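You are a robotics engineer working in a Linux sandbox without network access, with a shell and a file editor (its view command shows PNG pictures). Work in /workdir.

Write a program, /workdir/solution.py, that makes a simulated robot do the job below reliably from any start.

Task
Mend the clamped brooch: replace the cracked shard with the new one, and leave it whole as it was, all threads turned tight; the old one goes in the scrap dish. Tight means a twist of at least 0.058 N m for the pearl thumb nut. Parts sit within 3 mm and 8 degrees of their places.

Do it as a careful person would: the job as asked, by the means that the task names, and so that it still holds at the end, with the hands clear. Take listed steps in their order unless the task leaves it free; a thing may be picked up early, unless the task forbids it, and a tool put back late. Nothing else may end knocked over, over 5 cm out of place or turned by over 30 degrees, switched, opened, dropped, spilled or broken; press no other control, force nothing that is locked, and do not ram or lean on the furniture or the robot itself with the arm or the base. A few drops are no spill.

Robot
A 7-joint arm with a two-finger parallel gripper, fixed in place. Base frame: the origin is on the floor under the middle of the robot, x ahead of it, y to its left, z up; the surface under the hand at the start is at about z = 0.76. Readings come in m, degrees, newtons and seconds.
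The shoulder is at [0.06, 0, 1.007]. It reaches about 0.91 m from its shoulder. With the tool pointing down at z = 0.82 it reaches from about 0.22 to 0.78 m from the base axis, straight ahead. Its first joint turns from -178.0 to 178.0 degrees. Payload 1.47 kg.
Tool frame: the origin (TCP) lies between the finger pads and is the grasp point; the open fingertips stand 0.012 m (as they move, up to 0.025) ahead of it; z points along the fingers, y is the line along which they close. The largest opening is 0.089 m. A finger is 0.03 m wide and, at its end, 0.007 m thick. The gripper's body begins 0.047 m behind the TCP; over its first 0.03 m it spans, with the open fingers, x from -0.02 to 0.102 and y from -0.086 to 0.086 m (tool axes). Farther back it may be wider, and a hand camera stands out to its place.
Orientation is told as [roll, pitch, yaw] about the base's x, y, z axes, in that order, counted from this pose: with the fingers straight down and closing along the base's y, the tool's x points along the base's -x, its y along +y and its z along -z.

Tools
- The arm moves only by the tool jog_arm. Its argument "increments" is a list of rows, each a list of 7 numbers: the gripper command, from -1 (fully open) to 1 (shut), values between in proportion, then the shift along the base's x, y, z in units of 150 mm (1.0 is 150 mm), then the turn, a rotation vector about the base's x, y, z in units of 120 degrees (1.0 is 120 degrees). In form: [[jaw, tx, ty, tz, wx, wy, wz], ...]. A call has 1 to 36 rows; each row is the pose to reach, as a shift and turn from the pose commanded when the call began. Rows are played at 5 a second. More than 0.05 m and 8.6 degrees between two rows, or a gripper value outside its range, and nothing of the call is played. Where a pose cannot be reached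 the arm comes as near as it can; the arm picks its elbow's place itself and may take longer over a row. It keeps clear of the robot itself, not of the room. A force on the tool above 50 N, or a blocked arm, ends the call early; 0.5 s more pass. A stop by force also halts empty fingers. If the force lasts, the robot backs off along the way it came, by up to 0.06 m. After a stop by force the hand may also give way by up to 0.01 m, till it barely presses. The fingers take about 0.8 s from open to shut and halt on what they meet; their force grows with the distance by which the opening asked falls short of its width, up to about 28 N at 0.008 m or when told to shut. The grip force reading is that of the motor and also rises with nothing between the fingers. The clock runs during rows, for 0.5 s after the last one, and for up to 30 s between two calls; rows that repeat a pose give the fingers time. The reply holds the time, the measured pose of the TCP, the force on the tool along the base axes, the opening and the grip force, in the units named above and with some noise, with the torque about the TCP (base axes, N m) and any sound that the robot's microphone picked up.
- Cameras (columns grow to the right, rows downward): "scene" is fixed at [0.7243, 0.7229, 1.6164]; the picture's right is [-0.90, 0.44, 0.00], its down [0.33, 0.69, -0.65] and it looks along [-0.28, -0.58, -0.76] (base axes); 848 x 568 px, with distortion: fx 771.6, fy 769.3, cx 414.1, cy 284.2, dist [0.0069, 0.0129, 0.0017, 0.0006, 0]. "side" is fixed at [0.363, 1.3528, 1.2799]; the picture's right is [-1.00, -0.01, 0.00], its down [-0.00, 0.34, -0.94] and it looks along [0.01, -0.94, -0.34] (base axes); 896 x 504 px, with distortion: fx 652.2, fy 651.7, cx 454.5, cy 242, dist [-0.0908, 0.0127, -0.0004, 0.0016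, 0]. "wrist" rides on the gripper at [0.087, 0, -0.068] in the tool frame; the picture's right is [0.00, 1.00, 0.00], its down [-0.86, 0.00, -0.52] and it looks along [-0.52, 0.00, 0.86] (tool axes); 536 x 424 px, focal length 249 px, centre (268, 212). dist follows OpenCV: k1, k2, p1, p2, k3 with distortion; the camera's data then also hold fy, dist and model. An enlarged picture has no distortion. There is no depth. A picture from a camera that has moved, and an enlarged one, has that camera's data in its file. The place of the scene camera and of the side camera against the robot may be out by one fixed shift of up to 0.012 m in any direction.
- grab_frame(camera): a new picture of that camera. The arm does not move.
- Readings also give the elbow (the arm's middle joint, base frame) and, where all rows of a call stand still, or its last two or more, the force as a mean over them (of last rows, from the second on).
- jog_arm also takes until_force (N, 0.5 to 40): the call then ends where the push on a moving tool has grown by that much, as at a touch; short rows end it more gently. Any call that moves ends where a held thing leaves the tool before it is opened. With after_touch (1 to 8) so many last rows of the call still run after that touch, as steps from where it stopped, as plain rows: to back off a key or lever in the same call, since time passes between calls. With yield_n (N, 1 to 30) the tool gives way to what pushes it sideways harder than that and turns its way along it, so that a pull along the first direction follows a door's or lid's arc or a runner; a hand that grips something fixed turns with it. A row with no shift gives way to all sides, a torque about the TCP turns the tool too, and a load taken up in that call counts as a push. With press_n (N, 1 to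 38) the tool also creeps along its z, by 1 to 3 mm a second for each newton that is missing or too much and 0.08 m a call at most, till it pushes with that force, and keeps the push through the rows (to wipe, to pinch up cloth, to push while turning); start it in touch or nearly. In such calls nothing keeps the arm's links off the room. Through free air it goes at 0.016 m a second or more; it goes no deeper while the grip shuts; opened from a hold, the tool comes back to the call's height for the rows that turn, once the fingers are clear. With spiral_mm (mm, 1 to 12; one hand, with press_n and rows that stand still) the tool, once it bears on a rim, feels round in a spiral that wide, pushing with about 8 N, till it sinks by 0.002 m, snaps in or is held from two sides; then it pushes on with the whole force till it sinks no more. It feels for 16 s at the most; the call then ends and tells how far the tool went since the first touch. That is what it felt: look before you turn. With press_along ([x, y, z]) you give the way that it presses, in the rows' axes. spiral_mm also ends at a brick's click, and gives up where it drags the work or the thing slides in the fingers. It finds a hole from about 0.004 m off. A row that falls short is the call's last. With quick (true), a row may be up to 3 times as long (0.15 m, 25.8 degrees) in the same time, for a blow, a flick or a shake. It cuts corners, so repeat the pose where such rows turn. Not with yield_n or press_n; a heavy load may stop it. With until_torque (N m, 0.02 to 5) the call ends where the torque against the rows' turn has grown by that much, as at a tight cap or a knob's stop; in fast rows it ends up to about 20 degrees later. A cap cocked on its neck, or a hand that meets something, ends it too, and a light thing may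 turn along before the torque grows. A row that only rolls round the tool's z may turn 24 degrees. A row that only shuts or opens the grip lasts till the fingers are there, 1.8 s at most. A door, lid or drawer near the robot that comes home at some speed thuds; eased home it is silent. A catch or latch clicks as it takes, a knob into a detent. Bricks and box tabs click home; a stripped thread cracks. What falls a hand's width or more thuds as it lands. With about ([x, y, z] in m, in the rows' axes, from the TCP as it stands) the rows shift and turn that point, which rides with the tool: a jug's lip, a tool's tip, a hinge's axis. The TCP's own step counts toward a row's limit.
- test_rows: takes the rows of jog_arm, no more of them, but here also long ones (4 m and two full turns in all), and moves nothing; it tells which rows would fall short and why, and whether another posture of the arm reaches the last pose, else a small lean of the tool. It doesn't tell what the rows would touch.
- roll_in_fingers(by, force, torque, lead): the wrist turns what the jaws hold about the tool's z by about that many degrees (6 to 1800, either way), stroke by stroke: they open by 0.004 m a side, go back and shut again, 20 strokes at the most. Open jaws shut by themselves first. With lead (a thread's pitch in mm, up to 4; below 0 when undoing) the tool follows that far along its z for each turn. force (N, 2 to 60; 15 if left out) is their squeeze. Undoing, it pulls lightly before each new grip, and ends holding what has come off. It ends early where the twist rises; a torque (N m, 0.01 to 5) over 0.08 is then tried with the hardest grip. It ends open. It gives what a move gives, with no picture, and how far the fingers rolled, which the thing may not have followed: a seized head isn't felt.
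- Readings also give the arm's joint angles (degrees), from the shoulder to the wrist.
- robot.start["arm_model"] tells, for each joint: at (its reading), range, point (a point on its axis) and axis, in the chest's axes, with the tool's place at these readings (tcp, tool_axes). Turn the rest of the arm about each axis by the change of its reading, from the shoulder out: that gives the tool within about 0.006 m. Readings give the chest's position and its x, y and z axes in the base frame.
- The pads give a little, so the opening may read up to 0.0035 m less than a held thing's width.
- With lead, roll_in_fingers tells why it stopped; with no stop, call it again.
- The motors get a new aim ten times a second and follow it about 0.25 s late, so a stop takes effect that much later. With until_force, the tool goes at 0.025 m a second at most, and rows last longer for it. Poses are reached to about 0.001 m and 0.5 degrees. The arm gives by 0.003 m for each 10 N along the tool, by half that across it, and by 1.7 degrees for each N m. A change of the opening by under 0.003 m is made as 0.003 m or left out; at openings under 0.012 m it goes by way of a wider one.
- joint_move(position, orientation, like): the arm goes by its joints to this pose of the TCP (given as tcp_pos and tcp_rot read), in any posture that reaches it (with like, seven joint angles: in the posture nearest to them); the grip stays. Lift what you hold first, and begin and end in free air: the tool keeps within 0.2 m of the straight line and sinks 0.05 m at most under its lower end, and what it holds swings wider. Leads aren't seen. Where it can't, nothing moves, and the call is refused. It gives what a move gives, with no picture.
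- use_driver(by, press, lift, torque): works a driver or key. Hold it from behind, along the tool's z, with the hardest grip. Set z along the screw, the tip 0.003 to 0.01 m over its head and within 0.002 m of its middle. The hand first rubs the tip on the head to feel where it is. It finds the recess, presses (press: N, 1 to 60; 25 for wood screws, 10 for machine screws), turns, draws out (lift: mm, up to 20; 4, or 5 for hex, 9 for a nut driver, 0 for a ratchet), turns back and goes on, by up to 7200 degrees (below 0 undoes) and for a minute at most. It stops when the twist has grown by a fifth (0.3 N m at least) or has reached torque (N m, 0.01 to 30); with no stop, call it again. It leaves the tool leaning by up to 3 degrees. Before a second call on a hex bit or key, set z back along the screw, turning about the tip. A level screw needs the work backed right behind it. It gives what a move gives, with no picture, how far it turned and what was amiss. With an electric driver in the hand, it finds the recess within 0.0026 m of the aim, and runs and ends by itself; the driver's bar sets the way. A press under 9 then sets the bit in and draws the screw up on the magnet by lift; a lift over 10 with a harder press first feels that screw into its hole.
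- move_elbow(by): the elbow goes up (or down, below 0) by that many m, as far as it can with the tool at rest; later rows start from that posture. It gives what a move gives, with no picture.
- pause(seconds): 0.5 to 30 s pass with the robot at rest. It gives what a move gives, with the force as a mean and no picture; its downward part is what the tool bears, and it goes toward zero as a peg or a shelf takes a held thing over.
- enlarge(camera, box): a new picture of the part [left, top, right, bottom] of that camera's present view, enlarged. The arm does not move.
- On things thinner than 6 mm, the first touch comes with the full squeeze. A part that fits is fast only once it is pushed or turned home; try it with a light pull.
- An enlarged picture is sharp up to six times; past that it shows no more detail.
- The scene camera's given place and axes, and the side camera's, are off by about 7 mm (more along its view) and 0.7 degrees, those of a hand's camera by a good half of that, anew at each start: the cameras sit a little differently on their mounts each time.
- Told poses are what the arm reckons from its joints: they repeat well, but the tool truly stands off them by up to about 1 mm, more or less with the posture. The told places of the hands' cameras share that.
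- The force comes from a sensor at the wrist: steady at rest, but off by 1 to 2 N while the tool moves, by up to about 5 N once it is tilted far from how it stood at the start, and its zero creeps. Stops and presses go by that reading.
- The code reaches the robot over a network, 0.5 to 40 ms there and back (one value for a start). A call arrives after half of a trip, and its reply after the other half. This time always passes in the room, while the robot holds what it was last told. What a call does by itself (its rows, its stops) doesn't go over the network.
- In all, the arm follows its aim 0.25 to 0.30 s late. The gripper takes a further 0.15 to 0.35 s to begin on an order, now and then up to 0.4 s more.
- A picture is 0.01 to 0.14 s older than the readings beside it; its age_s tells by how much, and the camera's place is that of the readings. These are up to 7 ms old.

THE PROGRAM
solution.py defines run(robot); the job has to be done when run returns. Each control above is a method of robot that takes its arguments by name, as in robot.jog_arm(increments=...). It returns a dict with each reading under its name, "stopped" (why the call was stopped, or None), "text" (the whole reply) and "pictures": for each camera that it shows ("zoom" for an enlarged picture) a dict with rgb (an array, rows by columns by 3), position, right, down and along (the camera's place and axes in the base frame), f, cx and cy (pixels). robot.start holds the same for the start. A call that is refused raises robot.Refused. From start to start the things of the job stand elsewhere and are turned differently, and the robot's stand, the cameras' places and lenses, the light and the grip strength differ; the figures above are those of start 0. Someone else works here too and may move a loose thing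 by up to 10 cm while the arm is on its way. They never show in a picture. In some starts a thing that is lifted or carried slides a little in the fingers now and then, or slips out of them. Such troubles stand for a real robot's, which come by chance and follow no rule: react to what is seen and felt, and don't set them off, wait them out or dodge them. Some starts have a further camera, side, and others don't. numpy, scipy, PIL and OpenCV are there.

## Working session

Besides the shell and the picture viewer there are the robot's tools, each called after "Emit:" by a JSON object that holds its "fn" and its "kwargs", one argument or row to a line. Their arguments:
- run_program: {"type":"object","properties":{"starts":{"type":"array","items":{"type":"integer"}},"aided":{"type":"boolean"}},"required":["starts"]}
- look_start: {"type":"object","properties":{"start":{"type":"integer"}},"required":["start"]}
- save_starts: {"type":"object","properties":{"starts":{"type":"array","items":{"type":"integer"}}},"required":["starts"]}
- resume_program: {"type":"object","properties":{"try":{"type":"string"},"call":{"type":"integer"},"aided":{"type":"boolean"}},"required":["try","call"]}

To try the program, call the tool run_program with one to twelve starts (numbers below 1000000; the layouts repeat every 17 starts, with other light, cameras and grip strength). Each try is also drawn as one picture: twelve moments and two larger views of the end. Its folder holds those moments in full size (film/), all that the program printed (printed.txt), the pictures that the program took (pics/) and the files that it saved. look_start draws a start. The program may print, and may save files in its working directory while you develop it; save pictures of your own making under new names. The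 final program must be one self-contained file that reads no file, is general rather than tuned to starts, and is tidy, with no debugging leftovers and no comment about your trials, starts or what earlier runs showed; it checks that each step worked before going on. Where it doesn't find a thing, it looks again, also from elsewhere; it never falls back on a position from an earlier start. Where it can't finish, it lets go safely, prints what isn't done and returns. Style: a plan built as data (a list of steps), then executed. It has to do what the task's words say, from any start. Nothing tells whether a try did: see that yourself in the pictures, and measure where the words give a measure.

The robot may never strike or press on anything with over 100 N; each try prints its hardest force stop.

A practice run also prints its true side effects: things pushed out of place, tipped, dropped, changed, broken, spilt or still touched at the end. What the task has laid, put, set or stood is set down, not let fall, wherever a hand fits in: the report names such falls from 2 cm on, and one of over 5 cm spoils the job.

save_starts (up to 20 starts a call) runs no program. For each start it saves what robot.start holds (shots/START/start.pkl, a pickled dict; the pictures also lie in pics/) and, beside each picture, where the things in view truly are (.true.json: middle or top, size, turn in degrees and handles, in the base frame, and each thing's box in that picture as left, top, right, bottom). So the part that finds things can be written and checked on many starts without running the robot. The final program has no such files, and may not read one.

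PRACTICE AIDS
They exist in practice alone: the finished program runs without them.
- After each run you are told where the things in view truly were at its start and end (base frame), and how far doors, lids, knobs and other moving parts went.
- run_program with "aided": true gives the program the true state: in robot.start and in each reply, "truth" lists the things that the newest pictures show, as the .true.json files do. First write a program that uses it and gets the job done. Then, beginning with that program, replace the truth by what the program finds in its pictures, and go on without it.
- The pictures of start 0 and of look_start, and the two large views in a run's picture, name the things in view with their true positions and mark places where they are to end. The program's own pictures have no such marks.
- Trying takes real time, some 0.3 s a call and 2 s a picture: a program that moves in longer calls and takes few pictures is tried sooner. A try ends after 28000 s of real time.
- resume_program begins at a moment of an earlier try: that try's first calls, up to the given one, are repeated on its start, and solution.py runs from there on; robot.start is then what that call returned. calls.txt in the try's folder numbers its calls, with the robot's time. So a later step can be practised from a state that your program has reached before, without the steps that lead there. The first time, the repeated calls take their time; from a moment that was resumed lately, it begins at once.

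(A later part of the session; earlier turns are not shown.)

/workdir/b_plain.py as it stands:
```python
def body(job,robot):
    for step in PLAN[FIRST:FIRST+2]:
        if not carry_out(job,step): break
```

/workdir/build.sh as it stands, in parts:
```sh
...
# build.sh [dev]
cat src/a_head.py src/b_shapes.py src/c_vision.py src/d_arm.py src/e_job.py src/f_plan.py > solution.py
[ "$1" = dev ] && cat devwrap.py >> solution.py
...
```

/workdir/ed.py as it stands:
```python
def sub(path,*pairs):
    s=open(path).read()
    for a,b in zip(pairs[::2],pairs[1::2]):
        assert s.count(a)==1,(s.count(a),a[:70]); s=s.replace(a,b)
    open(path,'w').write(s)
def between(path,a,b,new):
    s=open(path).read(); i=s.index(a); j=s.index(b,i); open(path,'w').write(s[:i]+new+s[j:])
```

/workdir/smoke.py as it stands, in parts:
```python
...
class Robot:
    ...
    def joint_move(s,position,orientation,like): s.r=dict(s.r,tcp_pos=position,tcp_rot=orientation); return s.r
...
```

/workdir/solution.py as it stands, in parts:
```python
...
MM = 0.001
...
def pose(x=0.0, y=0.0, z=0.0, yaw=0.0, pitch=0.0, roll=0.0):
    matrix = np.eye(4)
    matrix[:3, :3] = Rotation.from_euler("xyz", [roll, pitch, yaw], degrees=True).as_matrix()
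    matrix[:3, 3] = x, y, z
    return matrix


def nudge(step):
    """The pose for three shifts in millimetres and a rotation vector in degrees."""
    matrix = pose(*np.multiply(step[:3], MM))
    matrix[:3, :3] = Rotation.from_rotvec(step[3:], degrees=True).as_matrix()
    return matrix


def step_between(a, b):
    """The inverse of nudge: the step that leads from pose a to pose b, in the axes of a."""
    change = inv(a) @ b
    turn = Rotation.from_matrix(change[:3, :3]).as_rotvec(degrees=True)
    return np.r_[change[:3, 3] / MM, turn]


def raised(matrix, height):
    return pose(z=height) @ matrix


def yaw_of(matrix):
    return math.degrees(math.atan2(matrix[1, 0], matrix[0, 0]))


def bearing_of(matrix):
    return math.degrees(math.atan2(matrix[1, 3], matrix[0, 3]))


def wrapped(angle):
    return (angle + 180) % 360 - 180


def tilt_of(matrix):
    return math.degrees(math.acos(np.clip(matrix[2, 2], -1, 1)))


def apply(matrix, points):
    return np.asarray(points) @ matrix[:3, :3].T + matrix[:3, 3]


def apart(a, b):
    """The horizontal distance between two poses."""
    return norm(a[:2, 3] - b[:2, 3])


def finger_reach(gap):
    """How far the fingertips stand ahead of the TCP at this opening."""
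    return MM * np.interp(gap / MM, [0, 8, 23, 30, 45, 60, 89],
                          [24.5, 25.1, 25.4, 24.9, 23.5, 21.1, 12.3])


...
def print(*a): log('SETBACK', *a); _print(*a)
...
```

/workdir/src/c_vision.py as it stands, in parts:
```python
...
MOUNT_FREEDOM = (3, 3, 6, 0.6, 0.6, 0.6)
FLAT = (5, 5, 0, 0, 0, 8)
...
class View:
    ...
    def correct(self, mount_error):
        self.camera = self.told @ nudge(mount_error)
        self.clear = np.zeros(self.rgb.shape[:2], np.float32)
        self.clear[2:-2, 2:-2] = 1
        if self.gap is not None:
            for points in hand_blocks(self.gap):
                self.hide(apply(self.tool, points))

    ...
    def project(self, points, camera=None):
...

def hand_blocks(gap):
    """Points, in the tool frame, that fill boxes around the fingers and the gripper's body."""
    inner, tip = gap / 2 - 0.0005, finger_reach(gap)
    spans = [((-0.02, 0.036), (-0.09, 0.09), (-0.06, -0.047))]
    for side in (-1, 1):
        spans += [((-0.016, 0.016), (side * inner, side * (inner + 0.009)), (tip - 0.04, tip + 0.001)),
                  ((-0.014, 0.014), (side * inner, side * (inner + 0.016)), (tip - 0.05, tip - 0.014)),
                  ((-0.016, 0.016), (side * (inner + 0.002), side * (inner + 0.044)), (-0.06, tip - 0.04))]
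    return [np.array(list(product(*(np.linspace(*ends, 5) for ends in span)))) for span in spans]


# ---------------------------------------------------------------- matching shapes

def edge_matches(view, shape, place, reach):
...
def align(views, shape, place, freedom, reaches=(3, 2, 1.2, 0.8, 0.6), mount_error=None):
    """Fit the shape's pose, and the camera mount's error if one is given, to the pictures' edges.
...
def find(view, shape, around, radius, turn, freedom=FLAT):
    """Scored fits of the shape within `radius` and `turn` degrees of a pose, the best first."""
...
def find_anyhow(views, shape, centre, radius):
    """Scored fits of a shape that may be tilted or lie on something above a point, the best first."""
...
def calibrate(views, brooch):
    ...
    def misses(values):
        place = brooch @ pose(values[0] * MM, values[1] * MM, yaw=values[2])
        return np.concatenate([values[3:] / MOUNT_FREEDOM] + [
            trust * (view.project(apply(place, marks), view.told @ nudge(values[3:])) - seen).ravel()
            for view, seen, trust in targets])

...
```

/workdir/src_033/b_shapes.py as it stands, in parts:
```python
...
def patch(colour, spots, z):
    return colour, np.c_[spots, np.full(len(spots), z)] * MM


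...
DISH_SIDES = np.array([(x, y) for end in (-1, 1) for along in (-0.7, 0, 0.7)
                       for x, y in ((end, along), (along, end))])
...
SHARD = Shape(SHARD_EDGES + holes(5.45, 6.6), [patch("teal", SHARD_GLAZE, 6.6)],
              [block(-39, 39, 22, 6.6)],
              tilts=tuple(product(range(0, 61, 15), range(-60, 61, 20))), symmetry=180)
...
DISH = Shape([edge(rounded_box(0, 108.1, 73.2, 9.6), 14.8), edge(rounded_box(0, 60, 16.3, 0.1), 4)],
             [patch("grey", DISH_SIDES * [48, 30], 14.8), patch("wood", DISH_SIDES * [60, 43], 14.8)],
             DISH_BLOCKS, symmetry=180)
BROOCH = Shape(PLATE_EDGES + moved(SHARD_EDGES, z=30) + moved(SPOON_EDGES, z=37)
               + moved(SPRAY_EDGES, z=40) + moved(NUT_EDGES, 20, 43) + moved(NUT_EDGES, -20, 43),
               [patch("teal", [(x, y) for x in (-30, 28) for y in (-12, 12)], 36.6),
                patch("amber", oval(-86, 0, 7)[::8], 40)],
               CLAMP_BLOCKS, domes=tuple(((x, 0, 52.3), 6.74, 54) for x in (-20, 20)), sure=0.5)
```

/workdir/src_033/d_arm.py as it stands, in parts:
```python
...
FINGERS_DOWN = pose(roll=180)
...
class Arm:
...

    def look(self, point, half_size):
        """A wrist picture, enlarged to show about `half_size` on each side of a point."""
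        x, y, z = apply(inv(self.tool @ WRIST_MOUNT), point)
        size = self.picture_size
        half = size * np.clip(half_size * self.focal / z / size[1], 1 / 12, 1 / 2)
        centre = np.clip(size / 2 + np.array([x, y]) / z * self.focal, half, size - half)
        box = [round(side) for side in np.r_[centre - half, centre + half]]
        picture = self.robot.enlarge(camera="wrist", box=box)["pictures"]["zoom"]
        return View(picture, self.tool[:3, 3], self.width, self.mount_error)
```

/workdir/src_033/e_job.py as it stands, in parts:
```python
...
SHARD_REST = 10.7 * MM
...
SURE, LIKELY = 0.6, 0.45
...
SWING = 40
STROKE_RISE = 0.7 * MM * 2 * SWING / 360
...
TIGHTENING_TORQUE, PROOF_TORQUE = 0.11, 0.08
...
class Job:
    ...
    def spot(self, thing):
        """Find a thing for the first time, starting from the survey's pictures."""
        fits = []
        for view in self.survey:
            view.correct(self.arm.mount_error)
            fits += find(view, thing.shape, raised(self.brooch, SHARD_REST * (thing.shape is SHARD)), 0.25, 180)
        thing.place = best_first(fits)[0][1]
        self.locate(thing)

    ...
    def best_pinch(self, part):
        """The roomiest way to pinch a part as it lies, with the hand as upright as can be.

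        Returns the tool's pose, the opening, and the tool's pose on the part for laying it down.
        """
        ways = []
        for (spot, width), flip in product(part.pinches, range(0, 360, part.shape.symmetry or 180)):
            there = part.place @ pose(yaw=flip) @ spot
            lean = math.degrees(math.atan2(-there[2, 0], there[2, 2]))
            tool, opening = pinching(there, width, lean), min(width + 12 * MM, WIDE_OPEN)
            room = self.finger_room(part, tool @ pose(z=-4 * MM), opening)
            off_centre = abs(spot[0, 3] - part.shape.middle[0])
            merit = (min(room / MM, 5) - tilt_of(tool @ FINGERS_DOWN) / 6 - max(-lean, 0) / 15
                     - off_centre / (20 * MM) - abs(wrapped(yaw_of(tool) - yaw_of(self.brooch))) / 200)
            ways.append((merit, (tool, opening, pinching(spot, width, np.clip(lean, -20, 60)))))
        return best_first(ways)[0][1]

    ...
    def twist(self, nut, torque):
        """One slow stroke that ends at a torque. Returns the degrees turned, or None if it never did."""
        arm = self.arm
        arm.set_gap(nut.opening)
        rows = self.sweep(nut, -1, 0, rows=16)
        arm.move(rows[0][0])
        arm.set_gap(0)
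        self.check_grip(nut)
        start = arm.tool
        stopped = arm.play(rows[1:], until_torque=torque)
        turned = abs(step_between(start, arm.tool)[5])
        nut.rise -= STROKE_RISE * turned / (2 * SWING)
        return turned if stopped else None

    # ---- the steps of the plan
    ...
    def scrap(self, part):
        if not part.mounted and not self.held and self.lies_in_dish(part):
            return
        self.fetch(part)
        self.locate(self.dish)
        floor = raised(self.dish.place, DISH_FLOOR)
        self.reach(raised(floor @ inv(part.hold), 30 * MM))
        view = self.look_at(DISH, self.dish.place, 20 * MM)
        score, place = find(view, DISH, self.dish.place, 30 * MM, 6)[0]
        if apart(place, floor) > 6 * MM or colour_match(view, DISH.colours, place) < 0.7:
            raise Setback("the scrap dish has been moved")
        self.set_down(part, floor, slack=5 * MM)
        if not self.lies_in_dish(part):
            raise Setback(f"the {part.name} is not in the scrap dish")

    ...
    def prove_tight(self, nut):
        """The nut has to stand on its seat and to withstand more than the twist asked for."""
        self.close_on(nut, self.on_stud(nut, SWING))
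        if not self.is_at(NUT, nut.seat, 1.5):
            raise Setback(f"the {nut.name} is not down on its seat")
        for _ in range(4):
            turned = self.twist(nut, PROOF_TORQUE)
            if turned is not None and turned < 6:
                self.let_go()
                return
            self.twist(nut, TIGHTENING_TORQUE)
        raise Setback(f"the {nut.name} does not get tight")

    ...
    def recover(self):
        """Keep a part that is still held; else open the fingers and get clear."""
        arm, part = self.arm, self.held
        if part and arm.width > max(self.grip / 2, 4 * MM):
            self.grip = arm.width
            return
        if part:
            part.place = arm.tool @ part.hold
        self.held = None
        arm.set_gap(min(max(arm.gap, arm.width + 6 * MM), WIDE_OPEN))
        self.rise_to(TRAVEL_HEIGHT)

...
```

View /workdir/v/a.png

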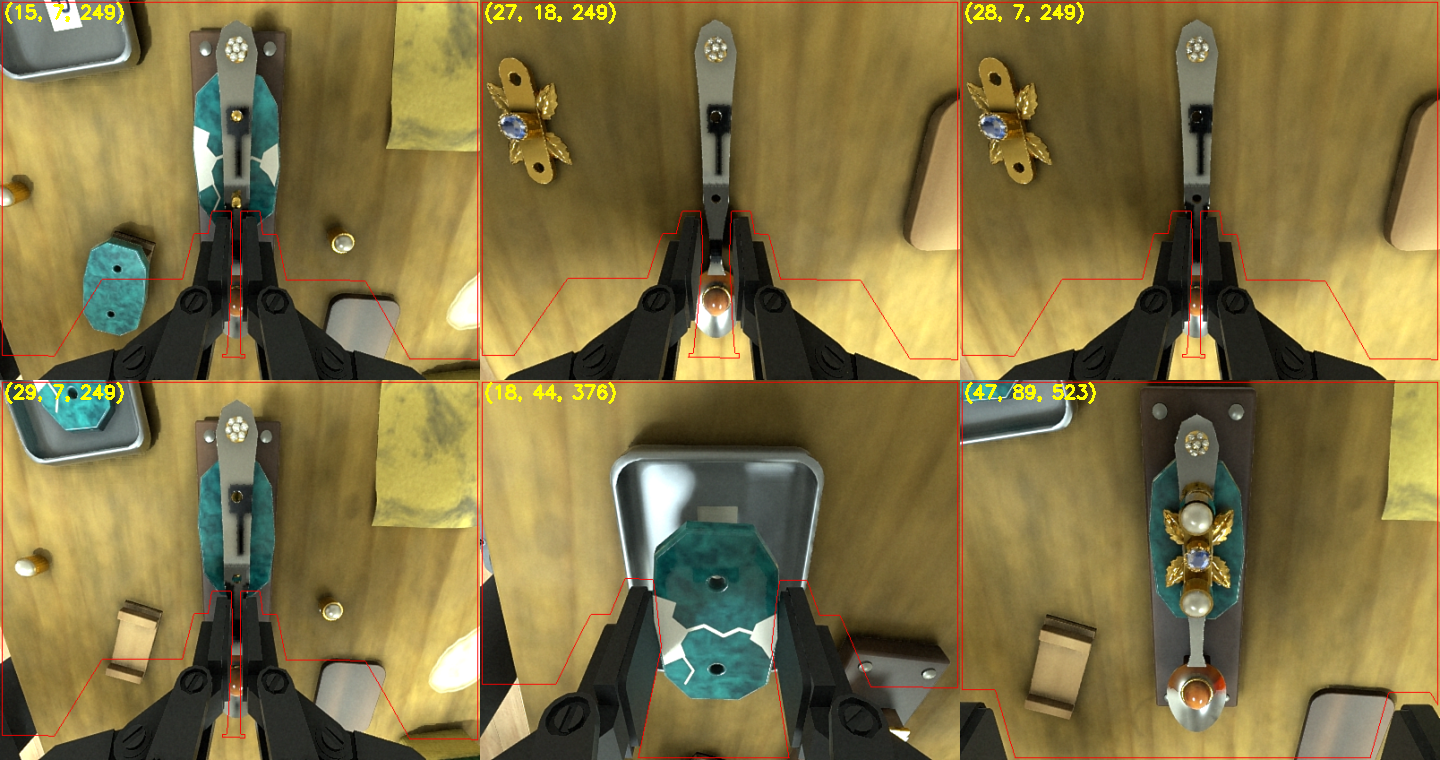

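```bash
cd /workdir && python3 - <<'E'
from ed import *
sub('src/d_arm.py', '''    def look(self, point, half_size):''', '''    def rest(self):
        """Let the arm and the fingers come to a stand."""
        self.reading = self.robot.pause(seconds=1)

    def look(self, point, half_size):''')
sub('src/e_job.py', '''        arm, part = self.arm, self.held
        if part and arm.width''', '''        arm, part = self.arm, self.held
        arm.rest()
        if part and arm.width''')
E
./build.sh; awk 'length>100{print FILENAME": "FNR": "length": "$0}' src/*.py; python3 - <<'E'
import ast,re,collections
s=open('/workdir/solution.py').read(); t=ast.parse(s)
names=set()
for n in ast.walk(t):
    if isinstance(n,(ast.FunctionDef,ast.ClassDef)): names.add(n.name)
    if isinstance(n,ast.Name) and isinstance(n.ctx,ast.Store): names.add(n.id)
    if isinstance(n,ast.Attribute) and isinstance(n.ctx,ast.Store): names.add(n.attr)
    if isinstance(n,ast.arg): names.add(n.arg)
    if isinstance(n,ast.alias): names.add(n.asname or n.name)
print([n for n in names if len(re.findall(r'\b'+re.escape(n)+r'\b',s))<2])
for f in ast.walk(t):
    if isinstance(f,ast.FunctionDef):
        st={n.id for n in ast.walk(f) if isinstance(n,ast.Name) and isinstance(n.ctx,ast.Store)}|{a.arg for a in f.args.args}
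        ld={n.id for n in ast.walk(f) if isinstance(n,ast.Name) and isinstance(n.ctx,ast.Load)}
        if st-ld-{'_','self'}: print(f.name,st-ld-{'_','self'})
E
cat smoke.py harness.py torture.py
```

```text
src/b_shapes.py: 79: 104:         heights = [local[(abs(local - box.mean(0)) < np.ptp(box, axis=0) / 2 + 2 * MM)[:, :2].all(1), 2]
src/b_shapes.py: 117: 105: LEAF = np.array([(2.7, 7.6), (3.1, 9.3), (5.7, 12.1), (9.5, 14.4), (19.7, 15.5), (16.6, 9), (15.4, 7.6)])
src/b_shapes.py: 150: 113:             domes=(((0, 0, 9.3), 6.74, 11),), tilts=((0, 0), (90, 0), (130, 0), (180, 0)), symmetry=0, sure=0.74)
src/b_shapes.py: 152: 102:              [patch("grey", DISH_SIDES * [48, 30], 14.8), patch("wood", DISH_SIDES * [60, 43], 14.8)],
src/c_vision.py: 101: 103:         spans += [((-0.016, 0.016), (side * inner, side * (inner + 0.009)), (tip - 0.04, tip + 0.001)),
src/c_vision.py: 102: 103:                   ((-0.014, 0.014), (side * inner, side * (inner + 0.016)), (tip - 0.05, tip - 0.014)),
src/c_vision.py: 103: 107:                   ((-0.016, 0.016), (side * (inner + 0.002), side * (inner + 0.044)), (-0.06, tip - 0.04))]
src/c_vision.py: 294: 102:     """Scored fits of a shape that may be tilted or lie on something above a point, the best first."""
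src/c_vision.py: 301: 102:         lifts = np.arange(-heights.min(), max(55 * MM - heights.mean(), MM - heights.min()), 2 * cell)
src/c_vision.py: 329: 106:     return cv2.distanceTransform(np.pad(np.uint8(table), 1), cv2.DIST_L2, 5)[1:-1, 1:-1] * (xs[1] - xs[0])
src/c_vision.py: 342: 101:             trust * (view.project(apply(place, marks), view.told @ nudge(values[3:])) - seen).ravel()
src/c_vision.py: 349: 101:     return align(views, BROOCH, brooch, FLAT + MOUNT_FREEDOM, (2, 1.5, 1, 0.8, 0.6, 0.6), values[3:])
src/d_arm.py: 37: 101:         """Play rows of pose and gap. Returns whether a limit, or the arm's reach, cut them short."""
src/d_arm.py: 70: 105:         """Go to a pose in free air, crossing no lower than a height, and turning as the wrist allows."""
src/d_arm.py: 77: 106:         corners = [raised(end, clear_height - end[2, 3]) for end in ends if end[2, 3] < clear_height - MM]
src/d_arm.py: 91: 103:         angles = Rotation.from_matrix((target @ pose(pitch=180))[:3, :3]).as_euler("xyz", degrees=True)
src/d_arm.py: 92: 106:         self.reading = self.robot.joint_move(position=target[:3, 3].tolist(), orientation=angles.tolist(),
src/e_job.py: 11: 108: SEARCH_PATTERN = [(0, 0), (0, 0.16), (0, -0.16), (-0.14, 0.08), (-0.14, -0.08), (0.14, 0.08), (0.14, -0.08)]
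src/e_job.py: 112: 103:         """Go to a pose, if need be anew from the usual posture. Returns whether the tool got there."""
src/e_job.py: 151: 106:         return [other for other in self.things.values() if other is not thing and other.place is not None]
src/e_job.py: 220: 112:             fits += find(view, thing.shape, raised(self.brooch, SHARD_REST * (thing.shape is SHARD)), 0.25, 180)
src/e_job.py: 246: 101:                     if closer > SURE or (apart(guess, place) < 3 * MM and score + closer > 2 * SURE):
src/e_job.py: 259: 101:         return [(score, fit) for score, fit in find_anyhow(views, thing.shape, centre[:3, 3], radius)
src/e_job.py: 265: 106:         return place @ pose(yaw=shape.symmetry * round(turn / shape.symmetry) if shape.symmetry else turn)
src/e_job.py: 329: 103:                      - off_centre / (20 * MM) - abs(wrapped(yaw_of(tool) - yaw_of(self.brooch))) / 200)
src/e_job.py: 402: 101:         """Bring the held part down over the studs to a pose, feeling for the holes if it catches."""
src/e_job.py: 473: 105:         """One slow stroke that ends at a torque. Returns the degrees turned, or None if it never did."""
['run', '__post_init__']
scrap {'score'}
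"""Replays the pictures of a dev run into solution.py with a perfect arm: catches plain coding errors."""
import sys,os,pickle,runpy,tempfile,numpy as np
from scipy.spatial.transform import Rotation as R
run=os.path.abspath('runs/'+(sys.argv[1] if len(sys.argv)>1 else '025_start141')); sol=os.path.abspath('solution.py')
start=pickle.load(open(f"shots/{int(run.split('start')[-1])%17}/start.pkl",'rb'))
class Robot:
    class Refused(Exception): pass
    def __init__(s): s.start=start; s.r=dict(start,stopped=None,text=''); s.n=0; s.calls=0
    def jog_arm(s,increments,**k):
        s.calls+=1; i=np.array(increments[-1]); r=dict(s.r); assert len(increments)<=36
        r['tcp_pos']=(r['tcp_pos']+i[1:4]*.15).tolist(); r['tcp_rot']=(R.from_rotvec(i[4:]*120,degrees=True)*R.from_euler('xyz',r['tcp_rot'],degrees=True)).as_euler('xyz',degrees=True).tolist()
        r['width']=(1-i[0])/2*.089; r['stopped']=None
        if 'until_force' in k and i[3]*.15<-.027: r['stopped']='touch'; r['tcp_pos'][2]+=.015
        s.r=r; return r
    def joint_move(s,position,orientation,like): s.r=dict(s.r,tcp_pos=position,tcp_rot=orientation); return s.r
    def enlarge(s,camera,box):
        s.n=s.n%40+1; return dict(s.r,pictures=dict(zoom=pickle.load(open(f'{run}/{s.n:03d}.pkl','rb'))))
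os.chdir(tempfile.mkdtemp()); g=runpy.run_path(sol); g['carry_out'].__globals__['ATTEMPTS']=2; rb=Robot(); g['run'](rb); print('calls',rb.calls,'looks',rb.n)
"""harness.py RUN STEPNUMBER BODY.py : builds a solution.py that resumes with the saved job state, then runs body(job, robot)."""
import sys,glob,pickle,zlib,base64,os,numpy as np
run,k,body=sys.argv[1:4]
f=sorted(glob.glob(f'runs/{run}/state{int(k):02d}_*'))[0]; st=pickle.load(open(f,'rb'))
xs,ys,c=st['room']; st['room']=xs,ys,np.uint8(np.minimum(c*1000,255))
os.system('./build.sh dev')
open('solution.py','a').write(f'''
import zlib as _z
_ST=_pk.loads(_z.decompress(_b64.b64decode({base64.b64encode(zlib.compress(pickle.dumps(st))).decode()!r})))
def _restore(robot):
    job=Job.__new__(Job); arm=job.arm=Arm.__new__(Arm); vars(arm).update(_ST['arm']); arm.robot=robot
    job.parts=brooch_parts(); job.dish=Thing('scrap dish',DISH); job.things={{t.name:t for t in [*job.parts,job.dish]}}
    for n,d in _ST['things'].items(): vars(job.things[n]).update({{k:v for k,v in d.items() if k in ('place','parking','seat','mounted','hold','rise','settled')}})
    xs,ys,c=_ST['room']; job.room=xs,ys,c/1000; job.table,job.brooch=_ST['table'],_ST['brooch']; job.held=job.things.get(_ST['held']); job.grip=arm.width; job.survey=None
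    return job
FIRST={int(k)}
def rest_of_plan(job):
    for step in PLAN[FIRST:]:
        if not carry_out(job,step): print('FAILED',describe(step)); break
    carry_out(job,WITHDRAWAL)
def run(robot):
    robot=_Rb(robot); body(_restore(robot),robot)
'''+open(body).read())
os.system('python3 -m py_compile solution.py'); print('resume',run,'call',f.split('_')[-1][:-3])

# ======== practice-only fault injection
import zlib as _zl
_T = dict(rng=None, budget=None, job=None, armed=False)
P_DROP, P_MOVE = 0.6, 0.5
_co2 = carry_out
def carry_out(job, step):
    if _T['rng'] is None: _T['rng'] = np.random.default_rng(_zl.crc32(job.arm.robot.start['pictures']['wrist']['rgb'].tobytes()))
    rng = _T['rng']; _T['job'] = job; _T['budget'] = None; name = step[0].__name__
    _T['armed'] = name in ('set_aside', 'scrap', 'mount', 'screw_on') and rng.random() < (0.9 if 'nut' in step[1] else 0.3)
    if name in ('scrap', 'mount', 'screw_on') and not _T['armed'] and rng.random() < P_MOVE:
        t = job.dish if name == 'scrap' else job.things[step[1]]; a, d = rng.uniform(0, 6.28), rng.uniform(.02, .1)
        t.place = pose(d * math.cos(a), d * math.sin(a)) @ t.place; log('INJECT moved', t.name, round(d * 1000))
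    return _co2(job, step)
_fe = Job.fetch
def _f(job, part):
    _fe(job, part)
    if _T['armed']: _T['armed'] = False; _T['budget'] = int(_T['rng'].integers(1, 7))
Job.fetch = _f
_play2 = Arm.play
def _p2(arm, rows, quick=False, **k):
    job = _T['job']
    if _T['budget'] is None or not job.held: return _play2(arm, rows, quick, **k)
    if len(rows) < _T['budget'] and not k:
        _T['budget'] -= len(rows); return _play2(arm, rows, quick, **k)
    head = [] if k else rows[:_T['budget']]; _T['budget'] = None
    if head: _play2(arm, head)
    at = inv(job.brooch) @ arm.tool @ job.held.hold
    log('INJECT drop', job.held.name, 'at', at[:3, 3] * 1000)
    _play2(arm, [(arm.aim, arm.width + .008)]); _play2(arm, [(arm.aim, 0)])
    raise Setback('injected drop')
Arm.play = _p2
```

```bash
cd /workdir && python3 - <<'E'
from ed import *
sub('src/b_shapes.py',
'''        heights = [local[(abs(local - box.mean(0)) < np.ptp(box, axis=0) / 2 + 2 * MM)[:, :2].all(1), 2]
                   - box[:, 2].max() for box in self.blocks]
        return np.concatenate(heights).min(initial=1)
''','''        heights = []
        for box in self.blocks:
            within = abs(local - box.mean(0)) < np.ptp(box, axis=0) / 2 + 2 * MM
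            heights += list(local[within[:, :2].all(1), 2] - box[:, 2].max())
        return min(heights, default=1)
''',
'''LEAF = np.array([(2.7, 7.6), (3.1, 9.3), (5.7, 12.1), (9.5, 14.4), (19.7, 15.5), (16.6, 9), (15.4, 7.6)])''',
'''LEAF = np.array([(2.7, 7.6), (3.1, 9.3), (5.7, 12.1), (9.5, 14.4), (19.7, 15.5), (16.6, 9),
                 (15.4, 7.6)])''',
'''            domes=(((0, 0, 9.3), 6.74, 11),), tilts=((0, 0), (90, 0), (130, 0), (180, 0)), symmetry=0, sure=0.74)''',
'''            domes=(((0, 0, 9.3), 6.74, 11),), tilts=((0, 0), (90, 0), (130, 0), (180, 0)),
            symmetry=0, sure=0.74)''',
'''             [patch("grey", DISH_SIDES * [48, 30], 14.8), patch("wood", DISH_SIDES * [60, 43], 14.8)],''',
'''             [patch("grey", DISH_SIDES * [48, 30], 14.8),
              patch("wood", DISH_SIDES * [60, 43], 14.8)],''')
between('src/c_vision.py','def hand_blocks(gap):','# ---------------------------------------------------------------- matching', '''def hand_blocks(gap):
    """Points, in the tool frame, that fill boxes around the fingers and the gripper's body."""
    inner, tip = gap / 2 / MM - 0.5, finger_reach(gap) / MM
    spans = [((-20, 36), (-90, 90), (-60, -47))]
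    for side in (-1, 1):
        spans += [((-16, 16), (side * inner, side * (inner + 9)), (tip - 40, tip + 1)),
                  ((-14, 14), (side * inner, side * (inner + 16)), (tip - 50, tip - 14)),
                  ((-16, 16), (side * (inner + 2), side * (inner + 44)), (-60, tip - 40))]
    return [MM * np.array(list(product(*(np.linspace(*ends, 5) for ends in span))))
            for span in spans]


''')
sub('src/c_vision.py',
'''"""Scored fits of a shape that may be tilted or lie on something above a point, the best first."""''',
'''"""Scored fits of a shape that may be tilted or raised above a point, the best first."""''',
'''        lifts = np.arange(-heights.min(), max(55 * MM - heights.mean(), MM - heights.min()), 2 * cell)
''','''        lowest = -heights.min()
        lifts = np.arange(lowest, max(55 * MM - heights.mean(), lowest + MM), 2 * cell)
''',
'''    return cv2.distanceTransform(np.pad(np.uint8(table), 1), cv2.DIST_L2, 5)[1:-1, 1:-1] * (xs[1] - xs[0])
''','''    cells = cv2.distanceTransform(np.pad(np.uint8(table), 1), cv2.DIST_L2, 5)
    return cells[1:-1, 1:-1] * (xs[1] - xs[0])
''',
'''        place = brooch @ pose(values[0] * MM, values[1] * MM, yaw=values[2])
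        return np.concatenate([values[3:] / MOUNT_FREEDOM] + [
            trust * (view.project(apply(place, marks), view.told @ nudge(values[3:])) - seen).ravel()
''','''        points = apply(brooch @ pose(values[0] * MM, values[1] * MM, yaw=values[2]), marks)
        return np.concatenate([values[3:] / MOUNT_FREEDOM] + [
            trust * (view.project(points, view.told @ nudge(values[3:])) - seen).ravel()
''',
'''    return align(views, BROOCH, brooch, FLAT + MOUNT_FREEDOM, (2, 1.5, 1, 0.8, 0.6, 0.6), values[3:])
''','''    reaches = (2, 1.5, 1, 0.8, 0.6, 0.6)
    return align(views, BROOCH, brooch, FLAT + MOUNT_FREEDOM, reaches, values[3:])
''')
sub('src/d_arm.py',
'''"""Play rows of pose and gap. Returns whether a limit, or the arm's reach, cut them short."""''',
'''"""Play rows of pose and gap. Returns whether a limit or the arm's reach cut them short."""''',
'''"""Go to a pose in free air, crossing no lower than a height, and turning as the wrist allows."""''',
'''"""Go to a pose in free air, no lower than a height, turning as the wrist allows."""''',
'''        corners = [raised(end, clear_height - end[2, 3]) for end in ends if end[2, 3] < clear_height - MM]
''','''        corners = [raised(end, clear_height - end[2, 3])
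                   for end in ends if end[2, 3] < clear_height - MM]
''',
'''        angles = Rotation.from_matrix((target @ pose(pitch=180))[:3, :3]).as_euler("xyz", degrees=True)
        self.reading = self.robot.joint_move(position=target[:3, 3].tolist(), orientation=angles.tolist(),
                                             like=[bearing_of(target), 20, 0, 100, 0, 60, 0])
''','''        turn = Rotation.from_matrix((target @ pose(pitch=180))[:3, :3])
        self.reading = self.robot.joint_move(
            position=target[:3, 3].tolist(),
            orientation=turn.as_euler("xyz", degrees=True).tolist(),
            like=[bearing_of(target), 20, 0, 100, 0, 60, 0])
''')
sub('src/e_job.py',
'''SEARCH_PATTERN = [(0, 0), (0, 0.16), (0, -0.16), (-0.14, 0.08), (-0.14, -0.08), (0.14, 0.08), (0.14, -0.08)]''',
'''SEARCH_PATTERN = [(0, 0), (0, 0.16), (0, -0.16),
                  (-0.14, 0.08), (-0.14, -0.08), (0.14, 0.08), (0.14, -0.08)]''',
'''"""Go to a pose, if need be anew from the usual posture. Returns whether the tool got there."""''',
'''"""Go to a pose, if need be by way of the usual posture. Returns whether it is reached."""''',
'''        return [other for other in self.things.values() if other is not thing and other.place is not None]''',
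'''        return [other for other in self.things.values()
                if other is not thing and other.place is not None]''',
'''        fits = []
        for view in self.survey:
            view.correct(self.arm.mount_error)
            fits += find(view, thing.shape, raised(self.brooch, SHARD_REST * (thing.shape is SHARD)), 0.25, 180)
''','''        around, fits = raised(self.brooch, SHARD_REST if thing.shape is SHARD else 0), []
        for view in self.survey:
            view.correct(self.arm.mount_error)
            fits += find(view, thing.shape, around, 0.25, 180)
''',
'''                    if closer > SURE or (apart(guess, place) < 3 * MM and score + closer > 2 * SURE):
''','''                    confirmed = apart(guess, place) < 3 * MM and score + closer > 2 * SURE
                    if closer > SURE or confirmed:
''',
'''        return [(score, fit) for score, fit in find_anyhow(views, thing.shape, centre[:3, 3], radius)
''','''        fits = find_anyhow(views, thing.shape, centre[:3, 3], radius)
        return [(score, fit) for score, fit in fits
''',
'''        return place @ pose(yaw=shape.symmetry * round(turn / shape.symmetry) if shape.symmetry else turn)
''','''        if shape.symmetry:
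            turn = shape.symmetry * round(turn / shape.symmetry)
        return place @ pose(yaw=turn)
''',
'''            merit = (min(room / MM, 5) - tilt_of(tool @ FINGERS_DOWN) / 6 - max(-lean, 0) / 15
                     - off_centre / (20 * MM) - abs(wrapped(yaw_of(tool) - yaw_of(self.brooch))) / 200)
''','''            turn = abs(wrapped(yaw_of(tool) - yaw_of(self.brooch)))
            merit = (min(room / MM, 5) - tilt_of(tool @ FINGERS_DOWN) / 6 - max(-lean, 0) / 15
                     - off_centre / (20 * MM) - turn / 200)
''',
'''"""Bring the held part down over the studs to a pose, feeling for the holes if it catches."""''',
'''"""Lower the held part over the studs to a pose, feeling for the holes if it catches."""''',
'''"""One slow stroke that ends at a torque. Returns the degrees turned, or None if it never did."""''',
'''"""One slow stroke up to a torque. Returns the degrees until it was reached, else None."""''',
'''        score, place = find(view, DISH, self.dish.place, 30 * MM, 6)[0]''','''        _, place = find(view, DISH, self.dish.place, 30 * MM, 6)[0]''',
'''        turned = abs(step_between(start, arm.tool)[5])
        nut.rise -= STROKE_RISE * turned / (2 * SWING)
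        return turned if stopped else None
''','''        angle = abs(step_between(start, arm.tool)[5])
        nut.rise -= STROKE_RISE * angle / (2 * SWING)
        return angle if stopped else None
''',
'''            turned = self.twist(nut, PROOF_TORQUE)
            if turned is not None and turned < 6:
''','''            angle = self.twist(nut, PROOF_TORQUE)
            if angle is not None and angle < 6:
''')
sub('smoke.py',"    def joint_move(","    def pause(s,seconds): return dict(s.r,stopped=None)\n    def joint_move(")
E
export OMP_NUM_THREADS=1 OPENBLAS_NUM_THREADS=1; ./build.sh; awk 'length>100{print FILENAME": "FNR": "length": "$0}' src/*.py; ./build.sh dev; python3 smoke.py; ls -la solution.py
```

```text
set aside outer nut: the outer nut is not squarely between the fingers
set aside outer nut: the outer nut is nowhere to be seen
Not done: set aside outer nut, set aside inner nut, set aside leaf spray, set aside spoon, scrap cracked shard, mount new shard, mount spoon, mount leaf spray, screw on inner nut, screw on outer nut, prove tight inner nut, prove tight outer nut, inspect
calls 81 looks 32
-rw-r--r-- 1 agent agent 65489 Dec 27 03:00 solution.py
```

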